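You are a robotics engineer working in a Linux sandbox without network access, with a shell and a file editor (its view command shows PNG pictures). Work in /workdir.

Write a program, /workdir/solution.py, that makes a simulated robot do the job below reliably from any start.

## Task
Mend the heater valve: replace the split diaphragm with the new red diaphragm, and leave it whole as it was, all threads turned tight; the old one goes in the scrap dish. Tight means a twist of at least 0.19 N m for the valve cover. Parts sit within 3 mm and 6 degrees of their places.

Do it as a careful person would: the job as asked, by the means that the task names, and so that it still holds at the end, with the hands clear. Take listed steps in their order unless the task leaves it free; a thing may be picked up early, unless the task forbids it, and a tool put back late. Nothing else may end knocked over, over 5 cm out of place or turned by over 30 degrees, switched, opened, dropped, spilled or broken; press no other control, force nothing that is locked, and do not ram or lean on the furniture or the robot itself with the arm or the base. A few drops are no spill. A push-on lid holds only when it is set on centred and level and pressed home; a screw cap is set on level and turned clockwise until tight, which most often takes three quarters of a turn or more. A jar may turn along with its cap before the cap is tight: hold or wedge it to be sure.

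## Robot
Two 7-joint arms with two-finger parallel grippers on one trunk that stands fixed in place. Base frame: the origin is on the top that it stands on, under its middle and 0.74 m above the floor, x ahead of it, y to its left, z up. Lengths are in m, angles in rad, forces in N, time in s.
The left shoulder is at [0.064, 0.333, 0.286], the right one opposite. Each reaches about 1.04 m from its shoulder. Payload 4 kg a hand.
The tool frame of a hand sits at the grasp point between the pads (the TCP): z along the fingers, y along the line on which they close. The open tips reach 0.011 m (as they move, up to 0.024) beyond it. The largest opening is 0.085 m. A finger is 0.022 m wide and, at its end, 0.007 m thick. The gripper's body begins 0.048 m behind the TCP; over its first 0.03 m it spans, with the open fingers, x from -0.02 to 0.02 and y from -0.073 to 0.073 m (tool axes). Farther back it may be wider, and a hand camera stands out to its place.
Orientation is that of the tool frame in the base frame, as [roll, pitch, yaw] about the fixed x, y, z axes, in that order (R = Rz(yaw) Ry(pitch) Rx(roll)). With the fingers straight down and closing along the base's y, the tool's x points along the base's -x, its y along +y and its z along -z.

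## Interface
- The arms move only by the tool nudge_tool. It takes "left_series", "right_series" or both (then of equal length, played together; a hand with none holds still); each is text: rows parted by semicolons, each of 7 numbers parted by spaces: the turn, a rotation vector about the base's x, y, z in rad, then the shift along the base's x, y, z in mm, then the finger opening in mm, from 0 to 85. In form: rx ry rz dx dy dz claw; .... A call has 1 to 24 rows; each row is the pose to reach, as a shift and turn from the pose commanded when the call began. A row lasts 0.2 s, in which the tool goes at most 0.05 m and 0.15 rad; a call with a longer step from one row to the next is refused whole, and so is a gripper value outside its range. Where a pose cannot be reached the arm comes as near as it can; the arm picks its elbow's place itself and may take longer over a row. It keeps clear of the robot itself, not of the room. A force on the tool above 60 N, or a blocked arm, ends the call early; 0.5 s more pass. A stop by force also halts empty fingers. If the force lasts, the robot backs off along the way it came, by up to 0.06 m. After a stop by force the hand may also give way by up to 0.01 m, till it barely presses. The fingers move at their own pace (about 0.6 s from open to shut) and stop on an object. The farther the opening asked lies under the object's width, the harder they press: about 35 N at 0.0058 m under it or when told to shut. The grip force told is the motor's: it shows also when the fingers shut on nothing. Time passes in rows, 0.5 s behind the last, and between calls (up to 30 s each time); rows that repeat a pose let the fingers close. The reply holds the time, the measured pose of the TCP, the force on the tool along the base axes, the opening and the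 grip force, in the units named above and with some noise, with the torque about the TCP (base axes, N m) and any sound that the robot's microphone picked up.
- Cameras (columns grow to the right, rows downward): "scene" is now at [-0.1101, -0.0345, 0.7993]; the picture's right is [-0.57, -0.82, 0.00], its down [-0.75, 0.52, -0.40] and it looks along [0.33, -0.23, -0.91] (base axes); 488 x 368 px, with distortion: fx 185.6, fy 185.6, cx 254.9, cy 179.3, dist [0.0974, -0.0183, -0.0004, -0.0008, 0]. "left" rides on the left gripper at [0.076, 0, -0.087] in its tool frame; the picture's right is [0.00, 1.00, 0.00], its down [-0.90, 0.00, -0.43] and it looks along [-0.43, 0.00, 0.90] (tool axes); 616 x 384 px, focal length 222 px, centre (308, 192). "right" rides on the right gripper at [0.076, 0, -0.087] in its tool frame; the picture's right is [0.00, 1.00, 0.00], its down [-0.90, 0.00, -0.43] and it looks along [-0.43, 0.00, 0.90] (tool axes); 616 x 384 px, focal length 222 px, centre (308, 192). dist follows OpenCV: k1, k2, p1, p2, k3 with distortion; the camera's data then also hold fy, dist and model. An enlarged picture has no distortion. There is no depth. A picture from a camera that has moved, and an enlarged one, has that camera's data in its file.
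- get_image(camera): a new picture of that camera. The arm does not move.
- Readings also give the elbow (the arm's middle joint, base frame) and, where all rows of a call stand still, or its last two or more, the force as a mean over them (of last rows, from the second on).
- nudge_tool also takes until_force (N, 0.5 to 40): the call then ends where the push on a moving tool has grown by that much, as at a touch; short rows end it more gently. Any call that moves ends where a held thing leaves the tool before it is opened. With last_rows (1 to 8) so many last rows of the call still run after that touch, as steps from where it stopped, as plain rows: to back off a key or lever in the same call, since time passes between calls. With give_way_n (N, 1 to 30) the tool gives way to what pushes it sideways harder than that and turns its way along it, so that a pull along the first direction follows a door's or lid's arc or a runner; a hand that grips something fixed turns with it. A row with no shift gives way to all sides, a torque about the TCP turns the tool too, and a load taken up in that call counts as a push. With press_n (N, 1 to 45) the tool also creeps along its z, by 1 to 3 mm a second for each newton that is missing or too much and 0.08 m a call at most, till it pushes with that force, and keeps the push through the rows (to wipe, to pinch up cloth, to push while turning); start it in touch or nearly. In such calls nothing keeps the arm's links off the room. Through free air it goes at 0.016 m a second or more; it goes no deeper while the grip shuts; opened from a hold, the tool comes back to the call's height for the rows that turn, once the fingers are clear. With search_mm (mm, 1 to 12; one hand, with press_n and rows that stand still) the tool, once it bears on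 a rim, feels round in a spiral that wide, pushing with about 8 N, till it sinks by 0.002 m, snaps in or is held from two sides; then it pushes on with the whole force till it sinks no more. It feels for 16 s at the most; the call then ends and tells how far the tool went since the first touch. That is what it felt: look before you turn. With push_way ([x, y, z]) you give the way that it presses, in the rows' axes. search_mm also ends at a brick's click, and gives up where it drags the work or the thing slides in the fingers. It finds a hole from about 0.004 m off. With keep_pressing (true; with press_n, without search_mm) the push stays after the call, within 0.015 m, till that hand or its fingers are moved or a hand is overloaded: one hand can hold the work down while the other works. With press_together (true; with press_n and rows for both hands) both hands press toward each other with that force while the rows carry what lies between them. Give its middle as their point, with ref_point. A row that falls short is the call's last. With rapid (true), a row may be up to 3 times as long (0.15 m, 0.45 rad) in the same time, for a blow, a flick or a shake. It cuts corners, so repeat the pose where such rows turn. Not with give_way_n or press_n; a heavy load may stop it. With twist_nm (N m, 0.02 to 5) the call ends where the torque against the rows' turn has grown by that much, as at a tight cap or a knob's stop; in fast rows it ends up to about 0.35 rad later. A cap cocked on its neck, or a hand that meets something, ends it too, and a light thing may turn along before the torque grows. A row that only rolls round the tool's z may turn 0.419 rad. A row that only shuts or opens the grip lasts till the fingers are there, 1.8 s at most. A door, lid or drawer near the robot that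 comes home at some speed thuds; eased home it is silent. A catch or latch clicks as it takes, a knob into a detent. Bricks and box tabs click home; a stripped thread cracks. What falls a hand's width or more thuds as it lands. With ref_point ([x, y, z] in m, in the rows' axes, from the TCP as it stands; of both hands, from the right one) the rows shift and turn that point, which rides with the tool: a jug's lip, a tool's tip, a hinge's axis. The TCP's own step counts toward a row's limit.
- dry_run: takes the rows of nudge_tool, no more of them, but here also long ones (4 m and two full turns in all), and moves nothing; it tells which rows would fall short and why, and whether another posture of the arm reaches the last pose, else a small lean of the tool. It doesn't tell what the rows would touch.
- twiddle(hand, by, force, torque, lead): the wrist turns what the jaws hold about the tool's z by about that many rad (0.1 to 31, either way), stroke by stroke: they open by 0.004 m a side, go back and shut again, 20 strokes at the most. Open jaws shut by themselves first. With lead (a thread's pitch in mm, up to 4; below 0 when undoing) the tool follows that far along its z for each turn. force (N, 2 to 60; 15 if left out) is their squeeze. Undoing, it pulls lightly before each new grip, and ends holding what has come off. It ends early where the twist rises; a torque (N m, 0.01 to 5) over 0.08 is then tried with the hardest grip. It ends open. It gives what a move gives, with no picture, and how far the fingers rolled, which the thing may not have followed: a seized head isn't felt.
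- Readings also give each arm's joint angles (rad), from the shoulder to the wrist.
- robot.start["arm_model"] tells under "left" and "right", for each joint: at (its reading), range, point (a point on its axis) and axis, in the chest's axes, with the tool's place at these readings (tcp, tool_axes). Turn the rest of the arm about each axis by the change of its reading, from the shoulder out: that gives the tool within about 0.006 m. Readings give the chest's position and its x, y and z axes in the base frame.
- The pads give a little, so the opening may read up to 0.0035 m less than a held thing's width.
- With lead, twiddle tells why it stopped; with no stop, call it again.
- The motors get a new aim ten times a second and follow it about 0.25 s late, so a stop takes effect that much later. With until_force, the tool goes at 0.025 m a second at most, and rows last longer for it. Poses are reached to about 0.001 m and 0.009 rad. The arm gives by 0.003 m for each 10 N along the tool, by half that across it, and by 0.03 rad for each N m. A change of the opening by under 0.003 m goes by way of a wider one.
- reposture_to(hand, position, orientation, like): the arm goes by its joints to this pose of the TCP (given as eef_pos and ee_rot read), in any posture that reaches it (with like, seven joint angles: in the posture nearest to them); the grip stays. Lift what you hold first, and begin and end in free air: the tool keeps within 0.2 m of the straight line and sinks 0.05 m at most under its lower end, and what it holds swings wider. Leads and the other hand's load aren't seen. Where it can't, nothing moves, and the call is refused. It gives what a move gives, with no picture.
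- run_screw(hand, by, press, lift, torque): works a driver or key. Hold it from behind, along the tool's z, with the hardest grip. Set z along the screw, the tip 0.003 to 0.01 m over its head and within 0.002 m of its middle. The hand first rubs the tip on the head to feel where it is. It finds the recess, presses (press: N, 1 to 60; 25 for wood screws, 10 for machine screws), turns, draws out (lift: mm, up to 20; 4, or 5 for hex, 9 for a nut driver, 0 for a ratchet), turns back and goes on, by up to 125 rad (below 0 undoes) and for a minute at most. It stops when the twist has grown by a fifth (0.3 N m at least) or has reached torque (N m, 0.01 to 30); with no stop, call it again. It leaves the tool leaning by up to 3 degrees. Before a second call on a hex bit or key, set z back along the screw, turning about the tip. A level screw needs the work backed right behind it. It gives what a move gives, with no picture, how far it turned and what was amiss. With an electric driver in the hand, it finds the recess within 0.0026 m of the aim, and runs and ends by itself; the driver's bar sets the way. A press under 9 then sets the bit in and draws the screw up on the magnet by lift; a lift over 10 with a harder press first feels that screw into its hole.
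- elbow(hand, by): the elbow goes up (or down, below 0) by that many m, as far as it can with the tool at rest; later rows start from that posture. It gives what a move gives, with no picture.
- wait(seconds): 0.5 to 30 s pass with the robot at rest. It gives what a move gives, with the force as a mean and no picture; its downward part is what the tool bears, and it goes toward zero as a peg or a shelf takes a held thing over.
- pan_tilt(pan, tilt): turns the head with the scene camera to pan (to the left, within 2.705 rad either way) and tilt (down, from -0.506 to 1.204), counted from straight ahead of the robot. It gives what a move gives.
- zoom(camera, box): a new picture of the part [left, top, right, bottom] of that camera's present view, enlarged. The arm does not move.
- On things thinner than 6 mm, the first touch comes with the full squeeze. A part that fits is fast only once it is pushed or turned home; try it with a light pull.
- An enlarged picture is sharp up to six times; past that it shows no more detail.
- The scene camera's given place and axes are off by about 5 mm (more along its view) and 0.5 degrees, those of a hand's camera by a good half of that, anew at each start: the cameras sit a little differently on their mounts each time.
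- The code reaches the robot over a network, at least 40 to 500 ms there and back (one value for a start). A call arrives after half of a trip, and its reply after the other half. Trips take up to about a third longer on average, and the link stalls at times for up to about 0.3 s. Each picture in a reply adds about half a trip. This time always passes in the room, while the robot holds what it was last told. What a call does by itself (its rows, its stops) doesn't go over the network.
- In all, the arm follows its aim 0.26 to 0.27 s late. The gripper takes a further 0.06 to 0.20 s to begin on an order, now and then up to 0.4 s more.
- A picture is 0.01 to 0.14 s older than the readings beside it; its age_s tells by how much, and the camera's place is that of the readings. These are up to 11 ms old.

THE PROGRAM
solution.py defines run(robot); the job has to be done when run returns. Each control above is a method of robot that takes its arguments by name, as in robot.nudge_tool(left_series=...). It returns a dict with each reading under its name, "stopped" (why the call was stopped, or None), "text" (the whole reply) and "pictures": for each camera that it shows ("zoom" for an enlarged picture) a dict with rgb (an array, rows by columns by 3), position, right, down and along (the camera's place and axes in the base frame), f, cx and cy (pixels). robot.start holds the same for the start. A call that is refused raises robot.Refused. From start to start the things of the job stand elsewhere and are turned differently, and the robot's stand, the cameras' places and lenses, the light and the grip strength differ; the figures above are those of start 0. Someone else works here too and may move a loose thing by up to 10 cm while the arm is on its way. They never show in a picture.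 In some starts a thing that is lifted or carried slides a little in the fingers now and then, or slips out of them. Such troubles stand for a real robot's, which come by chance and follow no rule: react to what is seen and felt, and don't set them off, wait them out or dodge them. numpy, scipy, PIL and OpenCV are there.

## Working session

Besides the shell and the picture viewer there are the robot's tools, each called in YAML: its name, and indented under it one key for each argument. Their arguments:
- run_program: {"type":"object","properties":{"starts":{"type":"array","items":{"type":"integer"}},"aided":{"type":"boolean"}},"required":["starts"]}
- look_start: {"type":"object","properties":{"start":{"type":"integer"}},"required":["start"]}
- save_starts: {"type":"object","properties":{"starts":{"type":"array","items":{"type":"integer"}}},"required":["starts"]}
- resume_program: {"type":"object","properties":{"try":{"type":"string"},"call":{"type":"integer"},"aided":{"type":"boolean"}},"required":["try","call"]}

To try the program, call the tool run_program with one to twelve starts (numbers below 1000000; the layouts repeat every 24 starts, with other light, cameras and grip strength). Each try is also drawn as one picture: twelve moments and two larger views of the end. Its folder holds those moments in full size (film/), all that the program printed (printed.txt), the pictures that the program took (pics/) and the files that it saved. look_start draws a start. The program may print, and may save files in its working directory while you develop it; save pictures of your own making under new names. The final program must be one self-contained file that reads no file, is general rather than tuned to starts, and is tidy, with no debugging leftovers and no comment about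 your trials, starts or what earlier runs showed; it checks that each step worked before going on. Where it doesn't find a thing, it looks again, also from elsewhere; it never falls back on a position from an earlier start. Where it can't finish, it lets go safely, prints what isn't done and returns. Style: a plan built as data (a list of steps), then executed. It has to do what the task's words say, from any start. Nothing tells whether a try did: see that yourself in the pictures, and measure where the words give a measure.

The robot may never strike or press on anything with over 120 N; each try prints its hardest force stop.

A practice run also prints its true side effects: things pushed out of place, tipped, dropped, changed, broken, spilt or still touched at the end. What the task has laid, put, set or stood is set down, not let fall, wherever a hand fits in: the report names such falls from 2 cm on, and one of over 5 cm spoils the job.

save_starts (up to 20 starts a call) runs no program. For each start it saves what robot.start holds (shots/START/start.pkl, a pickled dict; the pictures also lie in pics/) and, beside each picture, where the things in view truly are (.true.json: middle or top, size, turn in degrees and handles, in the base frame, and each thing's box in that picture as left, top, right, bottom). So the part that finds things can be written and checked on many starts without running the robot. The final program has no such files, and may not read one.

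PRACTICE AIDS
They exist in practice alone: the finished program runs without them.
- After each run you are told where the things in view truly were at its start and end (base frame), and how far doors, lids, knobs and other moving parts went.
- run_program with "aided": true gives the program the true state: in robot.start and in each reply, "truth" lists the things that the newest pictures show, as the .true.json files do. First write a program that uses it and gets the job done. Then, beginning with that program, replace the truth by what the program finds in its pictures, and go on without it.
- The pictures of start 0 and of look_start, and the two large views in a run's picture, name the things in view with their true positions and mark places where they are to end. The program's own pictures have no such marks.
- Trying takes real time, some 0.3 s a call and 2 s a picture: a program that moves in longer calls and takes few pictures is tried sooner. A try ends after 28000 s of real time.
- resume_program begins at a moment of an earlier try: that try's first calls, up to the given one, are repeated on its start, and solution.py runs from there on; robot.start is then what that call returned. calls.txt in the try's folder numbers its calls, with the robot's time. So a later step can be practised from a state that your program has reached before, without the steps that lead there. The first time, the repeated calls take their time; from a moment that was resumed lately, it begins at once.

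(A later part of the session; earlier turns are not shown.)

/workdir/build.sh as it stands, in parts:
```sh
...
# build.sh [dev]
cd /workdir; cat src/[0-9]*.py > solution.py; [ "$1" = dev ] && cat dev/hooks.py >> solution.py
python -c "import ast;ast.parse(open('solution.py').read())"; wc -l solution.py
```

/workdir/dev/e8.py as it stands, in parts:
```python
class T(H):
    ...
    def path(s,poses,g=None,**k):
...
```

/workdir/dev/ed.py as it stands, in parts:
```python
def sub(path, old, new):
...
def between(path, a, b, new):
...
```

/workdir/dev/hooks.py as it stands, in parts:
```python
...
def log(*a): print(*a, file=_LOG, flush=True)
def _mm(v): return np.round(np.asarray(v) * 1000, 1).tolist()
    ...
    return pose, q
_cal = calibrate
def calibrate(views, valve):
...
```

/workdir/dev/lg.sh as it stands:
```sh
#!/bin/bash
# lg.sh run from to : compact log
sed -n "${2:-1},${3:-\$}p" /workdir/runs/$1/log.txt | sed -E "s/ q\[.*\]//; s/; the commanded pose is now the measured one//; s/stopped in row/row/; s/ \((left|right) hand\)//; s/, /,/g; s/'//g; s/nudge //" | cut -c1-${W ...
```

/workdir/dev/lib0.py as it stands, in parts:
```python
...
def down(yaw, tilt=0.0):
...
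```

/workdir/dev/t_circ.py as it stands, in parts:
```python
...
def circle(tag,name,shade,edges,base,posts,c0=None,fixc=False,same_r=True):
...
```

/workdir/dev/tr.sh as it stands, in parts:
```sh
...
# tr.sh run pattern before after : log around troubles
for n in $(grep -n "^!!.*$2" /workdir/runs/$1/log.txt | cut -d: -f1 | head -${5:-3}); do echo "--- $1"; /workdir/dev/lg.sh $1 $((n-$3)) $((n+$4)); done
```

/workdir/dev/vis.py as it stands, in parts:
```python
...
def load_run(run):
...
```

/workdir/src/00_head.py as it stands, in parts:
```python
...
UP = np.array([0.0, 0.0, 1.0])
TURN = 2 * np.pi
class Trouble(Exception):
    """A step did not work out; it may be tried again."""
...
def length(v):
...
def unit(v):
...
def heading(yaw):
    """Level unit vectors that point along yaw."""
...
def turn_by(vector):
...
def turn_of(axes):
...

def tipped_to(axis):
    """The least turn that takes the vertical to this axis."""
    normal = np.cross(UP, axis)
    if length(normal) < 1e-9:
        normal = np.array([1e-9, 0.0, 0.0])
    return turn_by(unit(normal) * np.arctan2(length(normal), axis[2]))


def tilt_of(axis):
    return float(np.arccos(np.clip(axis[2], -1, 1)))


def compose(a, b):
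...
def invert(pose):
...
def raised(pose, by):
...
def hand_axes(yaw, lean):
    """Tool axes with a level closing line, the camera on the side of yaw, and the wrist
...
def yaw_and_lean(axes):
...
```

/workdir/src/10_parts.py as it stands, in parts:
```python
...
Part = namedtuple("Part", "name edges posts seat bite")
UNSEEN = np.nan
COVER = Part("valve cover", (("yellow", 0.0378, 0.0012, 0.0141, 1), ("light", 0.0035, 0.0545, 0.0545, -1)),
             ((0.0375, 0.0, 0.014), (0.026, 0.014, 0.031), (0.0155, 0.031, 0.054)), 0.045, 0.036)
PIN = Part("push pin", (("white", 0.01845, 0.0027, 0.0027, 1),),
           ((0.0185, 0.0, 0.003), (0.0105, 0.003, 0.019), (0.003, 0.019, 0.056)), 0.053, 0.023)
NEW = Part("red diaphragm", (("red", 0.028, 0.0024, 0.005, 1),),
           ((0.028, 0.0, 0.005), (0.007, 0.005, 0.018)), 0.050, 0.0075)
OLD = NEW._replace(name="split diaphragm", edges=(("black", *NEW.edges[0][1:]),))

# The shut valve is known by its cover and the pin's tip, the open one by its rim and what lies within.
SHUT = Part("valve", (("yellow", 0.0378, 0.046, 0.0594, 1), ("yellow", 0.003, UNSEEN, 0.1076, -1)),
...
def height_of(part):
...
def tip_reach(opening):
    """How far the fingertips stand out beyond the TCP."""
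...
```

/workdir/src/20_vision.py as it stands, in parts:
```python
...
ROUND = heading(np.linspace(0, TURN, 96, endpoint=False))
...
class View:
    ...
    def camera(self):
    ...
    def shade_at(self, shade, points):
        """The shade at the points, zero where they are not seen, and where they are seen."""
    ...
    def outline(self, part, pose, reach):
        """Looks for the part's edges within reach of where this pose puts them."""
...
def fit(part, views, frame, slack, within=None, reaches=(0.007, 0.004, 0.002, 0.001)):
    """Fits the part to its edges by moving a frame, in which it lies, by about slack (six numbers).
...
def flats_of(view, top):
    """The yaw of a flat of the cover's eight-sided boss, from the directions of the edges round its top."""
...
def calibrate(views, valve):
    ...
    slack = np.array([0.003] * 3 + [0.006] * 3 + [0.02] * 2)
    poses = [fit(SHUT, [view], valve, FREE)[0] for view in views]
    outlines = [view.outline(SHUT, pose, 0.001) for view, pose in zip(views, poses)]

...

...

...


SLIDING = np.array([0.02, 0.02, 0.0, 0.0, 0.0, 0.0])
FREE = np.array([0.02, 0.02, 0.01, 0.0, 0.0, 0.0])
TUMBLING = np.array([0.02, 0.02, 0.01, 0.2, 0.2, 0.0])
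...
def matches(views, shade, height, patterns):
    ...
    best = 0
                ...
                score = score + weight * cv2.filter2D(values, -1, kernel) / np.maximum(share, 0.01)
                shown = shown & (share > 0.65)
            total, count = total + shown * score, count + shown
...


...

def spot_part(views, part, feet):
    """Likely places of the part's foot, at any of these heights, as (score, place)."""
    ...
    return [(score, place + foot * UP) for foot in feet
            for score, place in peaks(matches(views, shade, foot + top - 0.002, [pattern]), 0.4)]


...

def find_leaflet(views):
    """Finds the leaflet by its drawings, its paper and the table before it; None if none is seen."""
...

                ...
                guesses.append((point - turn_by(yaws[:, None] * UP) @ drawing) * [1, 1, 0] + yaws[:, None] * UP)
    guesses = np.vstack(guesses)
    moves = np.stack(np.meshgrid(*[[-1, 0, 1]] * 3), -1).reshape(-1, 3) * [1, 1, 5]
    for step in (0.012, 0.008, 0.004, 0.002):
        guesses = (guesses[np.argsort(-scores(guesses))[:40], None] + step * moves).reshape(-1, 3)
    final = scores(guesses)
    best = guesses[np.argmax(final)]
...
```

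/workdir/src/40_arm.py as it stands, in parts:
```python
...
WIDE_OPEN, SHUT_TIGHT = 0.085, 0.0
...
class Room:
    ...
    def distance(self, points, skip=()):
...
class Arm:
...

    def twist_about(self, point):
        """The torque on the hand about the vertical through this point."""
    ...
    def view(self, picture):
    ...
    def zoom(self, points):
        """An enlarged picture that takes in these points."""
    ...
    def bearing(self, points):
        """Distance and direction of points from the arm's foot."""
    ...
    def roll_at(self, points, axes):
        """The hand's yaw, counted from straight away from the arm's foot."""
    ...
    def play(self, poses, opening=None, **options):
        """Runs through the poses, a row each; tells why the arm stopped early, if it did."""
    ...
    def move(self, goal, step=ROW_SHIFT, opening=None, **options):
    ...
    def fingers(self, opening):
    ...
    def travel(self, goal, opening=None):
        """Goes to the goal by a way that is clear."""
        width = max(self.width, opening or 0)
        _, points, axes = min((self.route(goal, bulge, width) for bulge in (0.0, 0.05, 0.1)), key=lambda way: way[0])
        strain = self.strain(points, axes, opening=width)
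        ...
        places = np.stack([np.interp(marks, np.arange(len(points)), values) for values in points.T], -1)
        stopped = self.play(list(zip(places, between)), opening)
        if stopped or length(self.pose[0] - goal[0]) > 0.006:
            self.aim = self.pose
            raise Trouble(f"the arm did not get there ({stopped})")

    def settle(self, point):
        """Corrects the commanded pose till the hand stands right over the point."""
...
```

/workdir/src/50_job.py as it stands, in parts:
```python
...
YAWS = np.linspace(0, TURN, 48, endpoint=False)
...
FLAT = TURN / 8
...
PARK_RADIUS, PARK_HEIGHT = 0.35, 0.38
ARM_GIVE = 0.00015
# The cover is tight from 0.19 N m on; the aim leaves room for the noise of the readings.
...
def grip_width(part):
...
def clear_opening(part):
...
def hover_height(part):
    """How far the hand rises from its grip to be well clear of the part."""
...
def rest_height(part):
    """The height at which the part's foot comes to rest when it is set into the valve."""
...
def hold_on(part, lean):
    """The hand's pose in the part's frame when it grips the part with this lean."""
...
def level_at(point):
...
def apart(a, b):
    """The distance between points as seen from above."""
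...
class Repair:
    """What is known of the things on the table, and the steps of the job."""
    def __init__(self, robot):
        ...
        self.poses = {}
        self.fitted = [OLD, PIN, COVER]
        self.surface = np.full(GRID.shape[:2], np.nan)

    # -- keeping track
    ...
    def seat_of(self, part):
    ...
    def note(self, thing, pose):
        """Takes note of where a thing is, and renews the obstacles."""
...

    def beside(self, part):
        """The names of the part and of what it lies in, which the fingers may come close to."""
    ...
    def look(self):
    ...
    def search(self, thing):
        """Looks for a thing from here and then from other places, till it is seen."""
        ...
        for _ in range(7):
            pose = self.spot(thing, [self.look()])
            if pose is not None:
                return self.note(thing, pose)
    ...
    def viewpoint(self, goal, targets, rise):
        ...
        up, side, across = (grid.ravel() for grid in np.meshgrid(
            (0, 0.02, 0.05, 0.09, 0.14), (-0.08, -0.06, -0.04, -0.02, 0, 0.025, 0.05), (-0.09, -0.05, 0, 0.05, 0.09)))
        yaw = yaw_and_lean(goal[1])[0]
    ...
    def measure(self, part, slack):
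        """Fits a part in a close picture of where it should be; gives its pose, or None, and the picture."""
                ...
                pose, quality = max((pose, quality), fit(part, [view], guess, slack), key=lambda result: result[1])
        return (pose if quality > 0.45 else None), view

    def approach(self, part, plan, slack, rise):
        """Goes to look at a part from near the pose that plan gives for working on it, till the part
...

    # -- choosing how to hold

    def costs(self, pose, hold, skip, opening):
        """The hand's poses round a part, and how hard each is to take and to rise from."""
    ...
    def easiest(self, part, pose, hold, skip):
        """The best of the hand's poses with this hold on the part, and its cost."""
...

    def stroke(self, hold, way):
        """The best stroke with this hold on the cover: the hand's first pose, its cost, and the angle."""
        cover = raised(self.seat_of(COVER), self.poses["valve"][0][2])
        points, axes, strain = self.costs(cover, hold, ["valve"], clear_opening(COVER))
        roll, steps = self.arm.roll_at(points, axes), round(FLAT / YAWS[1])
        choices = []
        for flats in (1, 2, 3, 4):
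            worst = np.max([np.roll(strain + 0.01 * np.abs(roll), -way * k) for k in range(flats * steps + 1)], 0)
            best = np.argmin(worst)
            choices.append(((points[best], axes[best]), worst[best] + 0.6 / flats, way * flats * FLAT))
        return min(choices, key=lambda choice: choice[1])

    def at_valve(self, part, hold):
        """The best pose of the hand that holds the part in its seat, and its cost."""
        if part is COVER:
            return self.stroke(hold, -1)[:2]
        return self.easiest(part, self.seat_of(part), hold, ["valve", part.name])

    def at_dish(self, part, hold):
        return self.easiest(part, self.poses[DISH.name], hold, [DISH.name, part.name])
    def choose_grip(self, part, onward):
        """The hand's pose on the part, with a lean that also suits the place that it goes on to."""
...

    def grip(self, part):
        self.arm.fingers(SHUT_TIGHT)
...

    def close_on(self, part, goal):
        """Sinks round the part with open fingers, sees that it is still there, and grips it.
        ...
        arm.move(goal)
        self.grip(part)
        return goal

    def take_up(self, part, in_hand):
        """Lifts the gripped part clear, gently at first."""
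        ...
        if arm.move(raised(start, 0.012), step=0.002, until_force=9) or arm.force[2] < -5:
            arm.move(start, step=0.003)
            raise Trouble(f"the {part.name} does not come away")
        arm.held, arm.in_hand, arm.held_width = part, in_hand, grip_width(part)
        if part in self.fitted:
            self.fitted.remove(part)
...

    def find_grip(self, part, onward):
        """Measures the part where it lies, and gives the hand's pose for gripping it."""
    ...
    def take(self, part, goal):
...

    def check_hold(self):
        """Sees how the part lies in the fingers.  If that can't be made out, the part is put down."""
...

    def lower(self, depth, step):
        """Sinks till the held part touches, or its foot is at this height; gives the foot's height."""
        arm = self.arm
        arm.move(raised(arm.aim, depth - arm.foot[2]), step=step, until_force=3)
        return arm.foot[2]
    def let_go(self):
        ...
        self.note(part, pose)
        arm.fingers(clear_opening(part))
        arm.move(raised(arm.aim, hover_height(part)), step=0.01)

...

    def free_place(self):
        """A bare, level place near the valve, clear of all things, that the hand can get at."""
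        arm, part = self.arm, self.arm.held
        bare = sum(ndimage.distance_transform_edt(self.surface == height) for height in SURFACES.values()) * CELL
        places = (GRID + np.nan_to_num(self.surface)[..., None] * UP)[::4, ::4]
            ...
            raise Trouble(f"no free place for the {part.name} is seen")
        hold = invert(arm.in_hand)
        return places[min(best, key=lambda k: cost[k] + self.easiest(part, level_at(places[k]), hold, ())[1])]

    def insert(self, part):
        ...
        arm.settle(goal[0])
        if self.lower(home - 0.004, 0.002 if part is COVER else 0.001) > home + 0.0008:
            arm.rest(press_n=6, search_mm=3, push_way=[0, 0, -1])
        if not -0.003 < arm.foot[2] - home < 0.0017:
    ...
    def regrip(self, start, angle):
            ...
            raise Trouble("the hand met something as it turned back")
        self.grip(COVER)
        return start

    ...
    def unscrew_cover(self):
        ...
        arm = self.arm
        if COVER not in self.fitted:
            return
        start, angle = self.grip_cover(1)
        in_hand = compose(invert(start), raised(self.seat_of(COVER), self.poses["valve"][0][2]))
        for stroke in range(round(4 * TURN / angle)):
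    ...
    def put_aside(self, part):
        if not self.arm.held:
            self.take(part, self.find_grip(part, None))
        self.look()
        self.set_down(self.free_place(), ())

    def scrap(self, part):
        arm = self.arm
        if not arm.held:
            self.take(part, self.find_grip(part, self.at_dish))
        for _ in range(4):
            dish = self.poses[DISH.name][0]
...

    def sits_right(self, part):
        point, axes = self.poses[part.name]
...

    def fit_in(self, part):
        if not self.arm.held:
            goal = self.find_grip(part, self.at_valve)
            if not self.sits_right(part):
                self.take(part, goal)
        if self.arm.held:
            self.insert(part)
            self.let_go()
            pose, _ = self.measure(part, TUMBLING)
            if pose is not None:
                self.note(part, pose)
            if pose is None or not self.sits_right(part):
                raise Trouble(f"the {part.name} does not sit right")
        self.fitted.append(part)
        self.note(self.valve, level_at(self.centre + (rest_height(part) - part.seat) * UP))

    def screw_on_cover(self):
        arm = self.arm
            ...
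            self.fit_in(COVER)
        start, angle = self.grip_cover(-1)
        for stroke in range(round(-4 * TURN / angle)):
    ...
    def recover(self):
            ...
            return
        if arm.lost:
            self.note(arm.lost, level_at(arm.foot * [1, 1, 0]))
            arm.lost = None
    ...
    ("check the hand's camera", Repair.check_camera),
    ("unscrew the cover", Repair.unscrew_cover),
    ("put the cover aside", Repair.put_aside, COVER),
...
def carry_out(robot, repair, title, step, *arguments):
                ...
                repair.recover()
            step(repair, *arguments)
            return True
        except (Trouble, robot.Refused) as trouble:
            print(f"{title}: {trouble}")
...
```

```bash
cd /workdir && cat > /tmp/e.py <<'E'
import sys; sys.path.insert(0,'/workdir/dev')
from ed import *
P,V,A,J='src/10_parts.py','src/20_vision.py','src/40_arm.py','src/50_job.py'
between(P,"# The shut valve is known",'RIM = ','''# The shut valve is known by its cover, the open one by its rim and what lies within.
SHUT = Part("valve", (("yellow", 0.0378, UNSEEN, 0.0594, 1),), ((0.0375, 0.0, 0.076), (0.0155, 0.076, 0.099)), None, None)
WHOLE = SHUT._replace(edges=(("yellow", 0.0378, 0.046, 0.0594, 1), ("yellow", 0.003, UNSEEN, 0.1076, -1)))
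''')
sub(V,'poses = [fit(SHUT, [view], valve, FREE)[0]','poses = [fit(WHOLE, [view], fit(SHUT, [view], valve, FREE)[0], FREE, reaches=(0.002, 0.001))[0]')
sub(V,'view.outline(SHUT, pose, 0.001)','view.outline(WHOLE, pose, 0.001)')
sub(V,'share > 0.65','share > 0.5')
sub(V,'''def spot_part(views, part, feet):''','''def spot_part(views, part, feet, least=0.4):''')
sub(V,'[pattern]), 0.4)]','[pattern]), least)]')
sub(V,'''def find_leaflet(views):''','''def climb(scores, guesses, moves, steps, kept):
    """Improves the best guesses by moves of these sizes in turn; gives the very best, and its score."""
    for step in steps:
        guesses = np.unique(guesses.round(6), axis=0)
        guesses = (guesses[np.argsort(-scores(guesses))[:kept], None] + step * moves).reshape(-1, moves.shape[1])
    final = scores(guesses)
    return guesses[np.argmax(final)], final.max()


def fit_solid(part, views, places):
    """Finds a part that may lie any way up near one of the places: its corners have its shade in
    all views, and the air just beyond them has not.  Gives its pose and a score from 0 to 1."""
    (radius, _, top), (head_radius, _, head_top) = part.posts[0], part.posts[1 if part is PIN else 2 if part is COVER else 1]
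    corners = np.array([[radius, 0, -1], [radius, top, 1], [head_radius, head_top, 1]])
    middle = head_top / 3 * UP
    shells = np.array([np.vstack([(r + margin) * ROUND[::6] + (z + way * margin) * UP for r, z, way in corners])
                       for margin in (-0.0012, 0.002)]) - middle

    def scores(guesses):
        points = guesses[:, None, None, :3] + np.einsum("nij,skj->nski", tipped_to(guesses[:, 3:]), shells)
        shown = [view.shade_at(part.edges[0][0], points) for view in views]
        filled = np.min([values + 1 - seen for values, seen in shown], 0)
        return (filled[:, 0] * (points[:, 0, :, 2] > -0.002) - filled[:, 1]).mean(1)

    axes = [np.sin(tilt) * heading(yaw) + np.cos(tilt) * UP
            for tilt in (0.3, 1.0, 1.9, 2.7) for yaw in np.arange(0, TURN, 0.45 / np.sin(tilt))]
    moves = np.vstack([np.zeros(6), np.eye(6), -np.eye(6)]) * [1, 1, 1, 30, 30, 30]
    steps = np.repeat([0.008, 0.004, 0.002, 0.001], 4)
    best, score = max((climb(scores, np.array([[*(place + rise * UP), *axis] for axis in axes for rise in (middle[2], radius)]),
                             moves, steps, 5) for place in places), key=lambda result: result[1])
    axes = tipped_to(best[3:])
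    return (best[:3] - axes @ middle, axes), score


def find_leaflet(views):''')
between(V,'''    guesses = np.vstack(guesses)
    moves''',None,'''    moves = np.stack(np.meshgrid(*[[-1, 0, 1]] * 3), -1).reshape(-1, 3) * [1, 1, 5]
    best, score = climb(scores, np.vstack(guesses), moves, (0.012, 0.008, 0.004, 0.002), 40)
    return (best * [1, 1, 0], turn_by(best[2] * UP)) if score > 0.35 else None
''')
between('src/00_head.py','def tipped_to','def tilt_of','''def tipped_to(axis):
    """The least turn that takes the vertical to this axis."""
    normal = np.cross(UP, axis) + [1e-9, 0.0, 0.0]
    return turn_by(unit(normal) * np.arctan2(length(normal), axis[..., 2])[..., None])


''')
sub(A,'''        stopped = self.play(list(zip(places, between)), opening)
        if stopped or length(self.pose[0] - goal[0]) > 0.006:
''','''        stopped = self.play(list(zip(places, between)), opening)
        if not stopped and not self.is_at(goal, 0.0016):
            self.aim = self.pose
            stopped = self.move(goal)
        if stopped or not self.is_at(goal, 0.006):
''')
sub(A,'''        width = max(self.width, opening or 0)
''','''        if not self.is_at(self.aim, 0.004):
            self.aim = self.pose
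        width = max(self.width, opening or 0)
''')
sub(A,'''    def twist_about''','''    def is_at(self, pose, within):
        """Whether the tool, out to a span from its TCP, is at this pose."""
        point, axes = self.pose
        return max(length(point - pose[0]), 0.14 * length(turn_of(axes.T @ pose[1]))) < within

    def twist_about''')

sub(J,'''        self.fitted = [OLD, PIN, COVER]
''','''        self.fitted = [OLD, PIN, COVER]
        self.in_doubt = False
''')
sub(J,'(-0.08, -0.06, -0.04, -0.02, 0, 0.025, 0.05), (-0.09','(-0.11, -0.08, -0.06, -0.04, -0.02, 0, 0.025, 0.05), (-0.09')
sub(J,'''        return (pose if quality > 0.45 else None), view
''','''        if part is SHUT:
            pose = pose[0], turn_by(flats_of(view, pose[0] + height_of(SHUT) * UP) * UP)
        return (pose if quality > 0.45 else None), view
''')
sub(J,'''    # -- choosing how to hold
''','''    def circle(self, place, distance):
        """Takes the camera to three sides of a place in turn, looking down at it aslant from this distance."""
        arm = self.arm
        swing, lean = (grid.ravel() for grid in np.meshgrid(np.linspace(-0.6, 0.6, 7), np.linspace(-0.2, 0.5, 8)))
        for roll in np.copysign(1.9, arm.roll) * np.array([1, 0, -1]):
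            axes = hand_axes(arm.bearing(place)[1] + roll + swing, lean)
            points = place - axes @ (arm.camera[0] + distance * np.array([-0.3, 0, 0.95]))
            best = np.argmin(arm.strain(points, axes) + 0.3 * np.abs(swing) - 0.5 * lean)
            arm.travel((points[best], axes[best]), WIDE_OPEN)
            yield

    def survey(self, part):
        """Looks for a part that may have fallen, from afar and then from near; tells if it was found."""
        last = self.poses[part.name][0]
        views = [self.look() for _ in self.circle(last * [1, 1, 0], 0.32)]
        found = sorted(spot_part(views, part, [0.004, 0.02, part.seat], 0.12), key=lambda peak: -peak[0])
        places = [place for _, place in found if apart(place, last) < 0.3][:8]
        if not places:
            return False
        rough, _ = fit_solid(part, views, places)
        middle = rough[0] + 0.01 * rough[1][:, 2]
        views = [self.arm.zoom(middle + 0.06 * np.vstack([np.eye(3), -np.eye(3)])) for _ in self.circle(middle, 0.21)]
        pose, score = fit_solid(part, views, [middle - 0.015 * UP])
        if score > 0.4:
            self.note(part, pose)
        return score > 0.4

    # -- choosing how to hold
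''')
between(J,'    def stroke(self','    def at_dish','''    def stroke(self, hold, way):
        """The best stroke with this hold on two flats of the cover: the hand's first pose, its cost, and the angle."""
        cover = raised(self.poses["valve"], COVER.seat)
        points, axes, strain = self.costs(cover, hold, ["valve"], clear_opening(COVER))
        roll, steps = self.arm.roll_at(points, axes), round(FLAT / YAWS[1])
        choices = []
        for flats in (1, 2, 3, 4):
            worst = np.max([np.roll(strain + 0.01 * np.abs(roll), -way * k) for k in range(flats * steps + 1)], 0)
            best = steps * np.argmin(worst[::steps])
            choices.append(((points[best], axes[best]), worst[best] + 0.6 / flats, way * flats * FLAT))
        return min(choices, key=lambda choice: choice[1])

    def at_valve(self, part, hold):
        """The best pose of the hand that holds the part in its seat, and its cost."""
        return self.easiest(part, self.seat_of(part), hold, ["valve", part.name])

''')
between(J,'    def grip(self, part):','    def close_on','''    def grip(self, part, width):
        self.arm.fingers(SHUT_TIGHT)
        if abs(self.arm.width - width) > 0.003:
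            raise Trouble(f"the fingers did not get the {part.name}")

''')
sub(J,'        self.grip(part)\n','        self.grip(part, grip_width(part))\n')
sub(J,'        self.grip(COVER)\n','        self.grip(COVER, grip_width(COVER))\n')
sub(J,'''            arm.move(start, step=0.003)
''','''            arm.move(start, step=0.003)
            if part is COVER and in_valve:
                self.count_in(COVER)
''')
sub(J,'part, in_hand, grip_width(part)\n','part, in_hand, arm.width\n')
between(J,'    def find_grip','    def check_hold','''    def stand_up(self, part):
        """Grips a fallen part across its rim, swings it as near upright as the hand can, and sets it down."""
        arm, (foot, axes) = self.arm, self.poses[part.name]
        (radius, _, top), tilt = part.posts[0], tilt_of(axes[:, 2])
        opening, pad = min(2 * radius + 0.02, WIDE_OPEN), (tip_reach(2 * radius) - 0.008) * UP
        leans, choices = np.arange(-1.1, 0.55, 0.1), []
        releases = [(0.014 * UP - hand @ pad, hand) for hand in hand_axes(0.0, leans)]
        place = level_at(self.free_place(part, hold_on(part, 0.0)))
        onward = np.array([self.costs(place, hold, [part.name], opening)[2].min() for hold in releases])
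        for way in (1, -1):
            hands = hand_axes(np.arctan2(way * axes[1, 2], way * axes[0, 2]), leans)
            points = foot + top / 2 * axes[:, 2] - hands @ pad
            strain = arm.strain(np.stack([points, points + 0.04 * UP, points + 0.08 * UP]), hands, [part.name], opening)
            left = tilt + way * (leans - leans[:, None])
            cost = strain.max(0)[:, None] + onward + np.abs(left - 0.2)
            first, last = np.unravel_index(np.argmin(cost), cost.shape)
            choices.append((cost[first, last], (points[first], hands[first]), releases[last]))
        _, goal, release = min(choices, key=lambda choice: choice[0])
        arm.travel(raised(goal, 0.07), opening)
        if arm.move(goal, step=0.004, until_force=5):
            raise Trouble(f"the fingers met something on the way to the fallen {part.name}")
        self.grip(part, 2 * radius)
        self.take_up(part, invert(release))
        self.put_down_by_touch()

    def find_again(self, part):
        """Finds a part that may have fallen, and stands it up if it has."""
        if part in self.fitted:
            self.fitted.remove(part)
        for _ in range(6):
            if not self.survey(part):
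                self.search(part)
            elif tilt_of(self.poses[part.name][1][:, 2]) > FALLEN:
                self.stand_up(part)
            else:
                self.in_doubt = False
                return
        raise Trouble(f"the {part.name} is not found standing")

    def pick_up(self, part, onward=None):
        """Takes the part from wherever it is, with a grip that suits the place that it goes on to."""
        if self.arm.held:
            return
        if part is COVER and part in self.fitted:
            return self.unscrew_cover()
        if self.in_doubt:
            self.find_again(part)
        mark, slack = (self.valve, SLIDING) if part in self.fitted else (part, TUMBLING)
        goal = self.approach(mark, lambda: self.choose_grip(part, onward), slack, hover_height(part))
        self.take_up(part, compose(invert(self.close_on(part, goal)), self.poses[part.name]))

''')
sub(J,'''        arm.fingers(clear_opening(part))
        arm.move(raised(arm.aim, hover_height(part)), step=0.01)''','''        arm.fingers(min(arm.width + 0.022, WIDE_OPEN))
        arm.move(raised(arm.aim, hover_height(part)), step=0.01)''')
sub(J,'''        self.look()
        self.carry_to(self.free_place(), ())''','''        self.carry_to(self.free_place(self.arm.held, invert(self.arm.in_hand)), ())''')
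sub(J,'''    def free_place(self):
        """A bare, level place near the valve, clear of all things, that the hand can get at."""
        arm, part = self.arm, self.arm.held
''','''    def free_place(self, part, hold):
        """A bare, level place near the valve, clear of all things, that the hand can get at with this hold."""
        self.look()
''')
sub(J,'''        hold = invert(arm.in_hand)
        return places[min''','''        return places[min''')
sub(J,'''    def lower(self, depth, step):''','''    def lower(self, depth, step, force=3):''')
sub(J,'step=step, until_force=3)','step=step, until_force=force)')
sub(J,'''        if self.lower(home - 0.004, 0.002 if part is COVER else 0.001) > home + 0.0008:
''','''        if all(self.lower(home - 0.004, 0.002 if part is COVER else 0.001, force) > home + 0.0008 for force in (3, 5)):
''')
sub(J,'''        if COVER not in self.fitted:
            return
        start, angle = self.grip_cover(1)
        in_hand = compose(invert(start), raised(self.seat_of(COVER), self.poses["valve"][0][2]))''','''        start, angle = self.grip_cover(1)
        in_hand = compose(invert(start), raised(self.poses["valve"], COVER.seat))''')
sub(J,'''        if not self.arm.held:
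            self.take(part, self.find_grip(part, None))
        self.look()
        self.set_down(self.free_place(), ())''','''        self.pick_up(part)
        self.set_down(self.free_place(part, invert(self.arm.in_hand)), ())''')
sub(J,'''        if not arm.held:
            self.take(part, self.find_grip(part, self.at_dish))
''','''        self.pick_up(part, self.at_dish)
''')
between(J,'    def sits_right','        start, angle = self.grip_cover(-1)','''    def fit_in(self, part):
        if part in self.fitted:
            return
        self.pick_up(part, self.at_valve)
        self.insert(part)
        self.let_go()
        pose, _ = self.measure(part, TUMBLING)
        if pose is None or apart(pose[0], self.centre) > 0.015 or abs(pose[0][2] - rest_height(part)) > 0.007 \\
                or tilt_of(pose[1][:, 2]) > 0.085:
            raise Trouble(f"the {part.name} does not sit right")
        self.note(part, pose)
        self.count_in(part)

    def screw_on_cover(self):
        arm = self.arm
        self.fit_in(COVER)
''')
sub(J,'''    def beside(self, part):''','''    def count_in(self, part):
        """Takes note that the part now sits in the valve, and so tells where that is."""
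        if part not in self.fitted:
            self.fitted.append(part)
            place = self.poses[part.name][0] * [1, 1, 0]
            self.note(self.valve, level_at(place + (rest_height(part) - part.seat) * UP))

    def beside(self, part):''')
sub(J,'''        if arm.lost:
            self.note(arm.lost''','''        self.in_doubt = not arm.held
        if arm.lost:
            self.note(arm.lost''')
sub(J,'("unscrew the cover", Repair.unscrew_cover),','("unscrew the cover", Repair.pick_up, COVER),')
sub(J,'''            step(repair, *arguments)
''','''            step(repair, *arguments)
            repair.in_doubt = False
''')
sub(J,'''                self.in_doubt = False
                return
''','''                return
''')
sub(J,'ARM_GIVE = ','FALLEN = 0.7\nARM_GIVE = ')
H='dev/hooks.py'
sub(H,"_cal = calibrate","""_fs = fit_solid
def fit_solid(part, views, places):
    t0 = _time.process_time(); pose, q = _fs(part, views, places); t = _T.get(part.name, {})
    log(f'    solid {part.name} n{len(places)} s{q:.2f} at{_mm(pose[0])} axis{pose[1][:,2].round(2)} tilt{np.degrees(tilt_of(pose[1][:,2])):.0f} mid{_mm(pose[0]+height_of(part)/2*pose[1][:,2])} T{t.get("centre")} {t.get("tilt")} {_time.process_time()-t0:.0f}s')
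    return pose, q
_cal = calibrate""")
E
python /tmp/e.py
cat > dev/drop.py <<'E'

# ======== development only: knock parts over on purpose to practise standing them up
_DONE = set(); _sd = Repair.set_down
def _drop(self, floor, skip):
    arm, part = self.arm, self.arm.held
    if part.name in _DONE or skip: return _sd(self, floor, skip)
    _DONE.add(part.name); _spill(self, floor, 1.35)
def _spill(self, floor, by):
    arm, part = self.arm, self.arm.held
    lean = float(yaw_and_lean(arm.aim[1])[1]); lean = max(lean - by, -1.35)
    axes = hand_axes(YAWS, lean); goal = floor + 0.065 * UP - axes @ arm.in_hand[0]
    k = np.argmin(arm.strain(goal, axes) + 0.01 * np.abs(arm.roll_at(goal, axes)))
    arm.travel((goal[k], axes[k])); arm.move(raised(arm.aim, -0.015))
    arm.lost, arm.held = part, None; arm.fingers(WIDE_OPEN); arm.move(raised(arm.aim, 0.08))
    raise Trouble('DEV dropped ' + part.name)
Repair.set_down = _drop
_ins = Repair.insert; _cg = Repair.choose_grip
def _drop2(self, part):
    if part is not NEW or part.name in _DONE: return _ins(self, part)
    _DONE.add(part.name); _spill(self, self.free_place(part, invert(self.arm.in_hand)), 1.9)
def _grip2(self, part, onward):
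    if part is not NEW or part.name in _DONE: return _cg(self, part, onward)
    return self.easiest(part, self.poses[part.name], hold_on(part, 0.55), self.beside(part))[0]
Repair.insert = _drop2; Repair.choose_grip = _grip2
E
./build.sh dev; cat dev/drop.py >> solution.py; python -m pyflakes solution.py 2>/dev/null | head
```

```text
1584 solution.py
```

run_program:
  starts: [50,55,58]
  aided: true

```text
start 50: the program ran to its end; ended at 189 s after 102 calls; force stops 0; side effects: none; picture: runs/019_start50/film.png
truly, at the start (base frame, m): heater valve middle [0.263, -0.206, 0.028], turned -38.0 degrees; red diaphragm middle [0.077, -0.153, 0.017], turned -125.0 degrees; valve cover middle [0.263, -0.206, 0.072], turned -38.0 degrees; scrap top [0.462, -0.15, 0.004], turned -3.0 degrees; heater valve leaflet middle [0.338, 0.103, 0.133], turned -7.0 degrees; scrap dish middle [0.462, -0.15, 0.01], turned -3.0 degrees
truly, at the end (base frame, m): heater valve middle [0.262, -0.207, 0.028], turned -29.0 degrees; red diaphragm middle [0.077, -0.153, 0.017], turned -125.0 degrees; push pin middle [0.263, -0.206, 0.081], turned -28.0 degrees; valve cover middle [0.277, -0.067, 0.027], turned 173.0 degrees; split diaphragm middle [0.263, -0.206, 0.059], turned -29.0 degrees; scrap top [0.462, -0.15, 0.004], turned -3.0 degrees; heater valve leaflet middle [0.338, 0.103, 0.133], turned -7.0 degrees; scrap dish middle [0.462, -0.15, 0.01], turned -3.0 degrees; repair mat middle [0.06, -0.15, 0.004], turned -1.0 degrees
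put the cover aside: DEV dropped valve cover
put the cover aside: 85.2 is not a number from 0 to 85
put the cover aside: 85.2 is not a number from 0 to 85
put the cover aside: 85.2 is not a number from 0 to 85
put the cover aside: 85.2 is not a number from 0 to 85
put the cover aside: 85.2 is not a number from 0 to 85
put the cover aside: 85.2 is not a number from 0 to 85
put the cover aside: 85.2 is not a number from 0 to 85
get clear: 85.2 is not a number from 0 to 85
get clear: 85.2 is not a number from 0 to 85
get clear: 85.2 is not a number from 0 to 85
get clear: 85.2 is not a number from 0 to 85
get clear: 85.2 is not a number from 0 to 85
get clear: 85.2 is not a number from 0 to 85
get clear: 85.2 is not a number from 0 to 85
get clear: 85.2 is not a number from 0 to 85
let go safely: 85.2 is not a number from 0 to 85
let go safely: 85.2 is not a number from 0 to 85
let go safely: 85.2 is not a number from 0 to 85
let go safely: 85.2 is not a number from 0 to 85
let go safely: 85.2 is not a number from 0 to 85
let go safely: 85.2 is not a number from 0 to 85
let go safely: 85.2 is not a number from 0 to 85
let go safely: 85.2 is not a number from 0 to 85
Not done: put the cover aside; put the push pin aside; lay the split diaphragm in the scrap dish; fit the red diaphragm; fit the push pin; set the cover on; screw the cover tight; take the hand clear

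start 55: the program ran to its end; ended at 303 s after 163 calls; force stops 0; side effects: va old on the floor; va old was dropped, not set down; picture: runs/019_start55/film.png
truly, at the start (base frame, m): heater valve middle [0.338, -0.289, 0.028], turned -31.0 degrees; red diaphragm middle [0.251, -0.198, 0.015], turned 76.0 degrees; push pin middle [0.338, -0.289, 0.081], turned -31.0 degrees; valve cover middle [0.338, -0.289, 0.072], turned -31.0 degrees; scrap top [0.408, -0.471, 0.004], turned -42.0 degrees; heater valve leaflet middle [0.423, -0.078, 0.133], turned -51.0 degrees; scrap dish middle [0.408, -0.471, 0.01], turned -42.0 degrees
truly, at the end (base frame, m): heater valve middle [0.338, -0.289, 0.028], turned -30.0 degrees; red diaphragm middle [0.16, -0.109, 0.017], turned 85.0 degrees; push pin middle [0.278, -0.403, 0.028], turned -59.0 degrees; valve cover middle [0.519, -0.403, 0.027], turned -75.0 degrees; scrap top [0.408, -0.471, 0.004], turned -42.0 degrees; repair mat middle [0.131, -0.166, 0.004], turned -45.0 degrees; heater valve leaflet middle [0.423, -0.078, 0.133], turned -51.0 degrees; scrap dish middle [0.408, -0.471, 0.01], turned -42.0 degrees
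put the cover aside: there is no clear way
put the push pin aside: there is no clear way
fit the red diaphragm: DEV dropped red diaphragm
fit the red diaphragm: 85.2 is not a number from 0 to 85
fit the red diaphragm: 85.2 is not a number from 0 to 85
fit the red diaphragm: 85.2 is not a number from 0 to 85
fit the red diaphragm: 85.2 is not a number from 0 to 85
fit the red diaphragm: 85.2 is not a number from 0 to 85
fit the red diaphragm: 85.2 is not a number from 0 to 85
fit the red diaphragm: 85.2 is not a number from 0 to 85
get clear: 85.2 is not a number from 0 to 85
get clear: 85.2 is not a number from 0 to 85
get clear: 85.2 is not a number from 0 to 85
get clear: 85.2 is not a number from 0 to 85
get clear: 85.2 is not a number from 0 to 85
get clear: 85.2 is not a number from 0 to 85
get clear: 85.2 is not a number from 0 to 85
get clear: 85.2 is not a number from 0 to 85
let go safely: 85.2 is not a number from 0 to 85
let go safely: 85.2 is not a number from 0 to 85
let go safely: 85.2 is not a number from 0 to 85
let go safely: 85.2 is not a number from 0 to 85
let go safely: 85.2 is not a number from 0 to 85
let go safely: 85.2 is not a number from 0 to 85
let go safely: 85.2 is not a number from 0 to 85
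let go safely: 85.2 is not a number from 0 to 85
Not done: fit the red diaphragm; fit the push pin; set the cover on; screw the cover tight; take the hand clear

start 58: the program ran to its end; ended at 250 s after 121 calls; force stops 0; side effects: none; picture: runs/019_start58/film.png
truly, at the start (base frame, m): heater valve middle [0.286, 0.266, 0.028], turned -173.0 degrees; red diaphragm middle [0.247, 0.064, 0.009], turned -65.0 degrees; push pin middle [0.286, 0.266, 0.081], turned -173.0 degrees; valve cover middle [0.286, 0.266, 0.072], turned -173.0 degrees; scrap top [0.131, 0.139, 0.004], turned 171.0 degrees; heater valve leaflet middle [0.323, -0.098, 0.133], turned 177.0 degrees; repair mat middle [0.575, 0.171, 0.004], turned 151.0 degrees; scrap dish middle [0.131, 0.139, 0.01], turned 171.0 degrees
truly, at the end (base frame, m): heater valve middle [0.286, 0.266, 0.028], turned -173.0 degrees; red diaphragm middle [0.247, 0.064, 0.009], turned -65.0 degrees; push pin middle [0.441, 0.165, 0.011], turned 172.0 degrees; valve cover middle [0.455, 0.318, 0.027], turned -168.0 degrees; split diaphragm middle [0.286, 0.266, 0.059], turned -173.0 degrees; scrap top [0.131, 0.139, 0.004], turned 171.0 degrees; repair mat middle [0.575, 0.171, 0.004], turned 151.0 degrees; heater valve leaflet middle [0.323, -0.098, 0.133], turned 177.0 degrees; scrap dish middle [0.131, 0.139, 0.01], turned 171.0 degrees
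put the cover aside: there is no clear way
put the push pin aside: DEV dropped push pin
put the push pin aside: 85.3 is not a number from 0 to 85
put the push pin aside: 85.3 is not a number from 0 to 85
put the push pin aside: 85.3 is not a number from 0 to 85
put the push pin aside: 85.3 is not a number from 0 to 85
put the push pin aside: 85.3 is not a number from 0 to 85
put the push pin aside: 85.3 is not a number from 0 to 85
put the push pin aside: 85.3 is not a number from 0 to 85
get clear: 85.3 is not a number from 0 to 85
get clear: 85.3 is not a number from 0 to 85
get clear: 85.3 is not a number from 0 to 85
get clear: 85.3 is not a number from 0 to 85
get clear: 85.3 is not a number from 0 to 85
get clear: 85.3 is not a number from 0 to 85
get clear: 85.3 is not a number from 0 to 85
get clear: 85.3 is not a number from 0 to 85
let go safely: 85.3 is not a number from 0 to 85
let go safely: 85.3 is not a number from 0 to 85
let go safely: 85.3 is not a number from 0 to 85
let go safely: 85.3 is not a number from 0 to 85
let go safely: 85.3 is not a number from 0 to 85
let go safely: 85.3 is not a number from 0 to 85
let go safely: 85.3 is not a number from 0 to 85
let go safely: 85.3 is not a number from 0 to 85
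Not done: put the push pin aside; lay the split diaphragm in the scrap dish; fit the red diaphragm; fit the push pin; set the cover on; screw the cover tight; take the hand clear
```

```bash
cd /workdir && n=$(grep -n '== lay' runs/019_start55/log.txt | head -1 | cut -d: -f1); W=200 dev/lg.sh 019_start55 $((n)) $((n+50)) | grep -v '^!!.*Refused'; cd dev; python - <<'E'
from vis import *
E=load_run('019_start55')
for e in E:
    if e['n']>85: print(e['n'],e['held'],e['T'].get('split diaphragm',{}).get('centre'))
E
```

```text
== lay the split diaphragm in the scrap dish
  97 r x5  t211.4 p[329.4,-307.1,122.3] y67 l-0.1 F[0.1,0.3,-0.3] M[-0.03,0.01,0.01]  w0.0279 g0.1 
  98 zoom right
    fit valve  q0.71 at[336.2,-288.9,0.0] tilt0.0 err[-1.8,0.1,0.0] T0 
  99 r x1  t213.1 p[335.9,-290.4,120.9] y67 l-0.1 F[0.7,0.8,0.7] M[-0.03,-0.02,-0.02]  w0.036 g0.0 
  100 r x9 {until_force: 8} t215.5 p[336.8,-290.3,80.9] y67 l-0.1 F[0.8,-0.7,0.0] M[0.01,-0.02,0.02]  w0.036 g0.0 
  101 zoom right
    fit valve  q0.85 at[337.2,-288.3,0.0] tilt0.0 err[-0.8,0.7,0.0] T0 
  102 r x1  t216.5 p[338.2,-288.8,81.1] y67 l-0.1 F[0.0,-0.5,0.7] M[-0.01,-0.01,-0.02]  w0.036 g0.1 
  103 r x2  t217.9 p[338.2,-288.7,81.1] y67 l-0.1 F[-0.2,0.2,1.3] M[-0.01,0.0,-0.01]  w0.0139 g21.6 
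  104 r x6 {until_force: 9} t219.8 p[336.7,-288.0,92.7] y67 l-0.1 F[0.2,0.7,-0.3] M[0.01,-0.01,0.0]  w0.0139 g21.7 
  105 r x1  t220.6 p[337.2,-288.1,103.6] y67 l-0.1 F[-0.4,-0.4,0.1] M[0.02,0.0,0.0] foot[337.3,-288.1,72.9] w0.0139 g21.7 
  106 r x24  t226.2 p[496.9,-546.1,55.0] y29 l-0.1 F[-0.6,0.9,-0.6] M[0.0,-0.01,0.02] foot[497.0,-546.1,24.3] w0.0139 g22.0 
  107 r x22  t231.2 p[445.7,-849.9,70.1] y-0 l-0.0 F[0.7,-0.9,-0.3] M[0.01,0.0,0.01] foot[445.7,-850.1,39.4] w0.0139 g21.8 
  108 get_image right
    spot scrap dish -> None 0.5s
  109 r x24  t237.7 p[301.0,-623.4,156.5] y35 l-0.2 F[0.5,0.4,-0.1] M[0.02,0.02,0.03] foot[301.2,-623.4,125.8] w0.0139 g22.4 
  110 r x7  t239.7 p[301.2,-624.4,260.3] y36 l-0.2 F[-0.3,0.3,-0.1] M[0.03,-0.02,0.07] foot[301.4,-624.4,229.6] w0.0139 g21.6 
  111 get_image right
    spot scrap dish -> [438.0,-850.0,0.0] 0.5s
  112 r x24  t246.1 p[387.8,-759.9,71.3] y32 l0.1 F[0.9,-0.4,-0.7] M[0.01,0.0,-0.02] foot[387.7,-759.9,40.6] w0.0139 g21.5 
  113 r x7  t248.1 p[438.5,-849.3,70.8] y30 l-0.0 F[0.2,0.8,-0.7] M[-0.02,0.03,-0.01] foot[438.5,-849.3,40.1] w0.0139 g21.4 
  114 zoom right
    fit split diaphragm hand q1.00 at[436.9,-849.4,38.9] tilt0.5 err[-1.1,-0.4,-1.1] T1 inhand[-1.4,-0.7,31.9] a-0.5
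  115 r x7 {until_force: 4} t250.3 p[439.8,-850.1,43.2] y30 l-0.4 F[-0.1,0.1,-0.8] M[-0.03,0.01,-0.03] foot[438.6,-850.3,11.3] w0.0139 g21.7 
  116 r x14 {until_force: 3} t253.7 p[439.8,-850.1,30.3] y30 l-0.8 F[-0.3,0.0,0.9] M[-0.01,0.03,-0.01] foot[438.6,-850.0,-1.6] w0.0139 g21.5 
    lower -0.002 -> -0.0016475889863030932 0.0s
  117 r x2  t255.1 p[439.5,-851.1,30.2] y30 l-0.8 F[0.0,0.5,0.1] M[0.0,-0.01,0.01]  w0.0358 g0.0  HEARD heard: thud,thud
  118 r x5  t256.7 p[440.1,-849.6,71.6] y30 l-0.8 F[1.1,0.7,-0.4] M[-0.02,0.03,0.0]  w0.0358 g0.2  HEARD heard: thud
  119 get_image right
    spot scrap dish -> [442.0,-834.0,0.0] 0.5s
== fit the red diaphragm
  120 r x24  t262.9 p[473.1,-348.1,131.1] y81 l17.6 F[-0.9,-0.1,0.2] M[0.0,-0.01,0.02]  w0.0358 g0.1 
  121 r x14  t266.3 p[248.0,-189.3,77.5] y120 l31.7 F[0.2,0.1,-0.7] M[0.01,0.05,0.02]  w0.0358 g0.0 
  122 zoom right
    fit red diaphragm  q1.00 at[247.7,-195.8,6.6] tilt13.0 err[-3.3,2.2,0.6] T14 
  123 r x16  t270.8 p[247.6,-195.2,137.0] y30 l-0.3 F[-0.1,0.8,-0.3] M[-0.03,-0.02,0.03]  w0.0358 g0.0 
  124 zoom right
    fit red diaphragm  q1.00 at[247.8,-196.0,6.4] tilt12.9 err[-3.2,2.0,0.4] T14 
    fit red diaphragm  q1.00 at[247.8,-196.0,6.4] tilt12.9 err[-3.2,2.0,0.4] T14 
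  125 r x11  t274.1 p[254.9,-193.4,80.0] y83 l24.4 F[-0.4,-0.1,0.0] M[-0.04,0.02,0.0]  w0.0358 g0.0 
  126 r x1  t274.9 p[254.6,-195.4,79.8] y83 l24.1 F[0.0,-0.3,-0.4] M[0.0,-0.01,0.03]  w0.0358 g0.0 
  127 r x9 {until_force: 8} t277.3 p[253.2,-197.1,39.4] y83 l24.1 F[-0.6,0.3,0.5] M[0.05,-0.01,0.03]  w0.0358 g0.0 
  128 zoom right
    fit red diaphragm  q0.98 at[247.9,-196.3,6.3] tilt12.9 err[-3.1,1.7,0.3] T14 
  129 r x1  t278.4 p[253.4,-197.2,39.7] y83 l24.1 F[0.6,0.7,0.2] M[-0.02,0.02,-0.02]  w0.0358 g0.0 
  130 r x2  t279.8 p[253.4,-197.1,39.2] y83 l24.1 F[0.4,0.2,0.0] M[-0.02,-0.04,-0.03]  w0.0138 g21.4 
  131 r x6 {until_force: 9} t281.6 p[252.9,-196.9,51.0] y83 l24.1 F[0.0,0.0,-0.4] M[-0.01,-0.01,-0.02]  w0.0138 g21.7 
  132 r x1  t282.4 p[253.0,-196.7,54.0] y83 l24.1 F[0.4,0.4,0.2] M[0.0,-0.01,0.02] foot[246.6,-197.6,21.1] w0.0138 g22.1 
  133 get_image right
    free_place red diaphragm -> [ 0.15  -0.194  0.008] 0.7s
88 push pin [0.338, -0.289, 0.061]
90 push pin [0.338, -0.289, 0.061]
92 push pin [0.338, -0.289, 0.061]
98 None [0.338, -0.289, 0.061]
101 None [0.338, -0.289, 0.059]
108 split diaphragm [0.445, -0.85, 0.048]
111 split diaphragm [0.301, -0.625, 0.238]
114 split diaphragm [0.438, -0.849, 0.049]
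119 None [0.439, -0.854, -0.731]
122 None [0.439, -0.854, -0.731]
124 None [0.439, -0.854, -0.731]
128 None [0.439, -0.854, -0.731]
133 red diaphragm [0.439, -0.854, -0.731]
```

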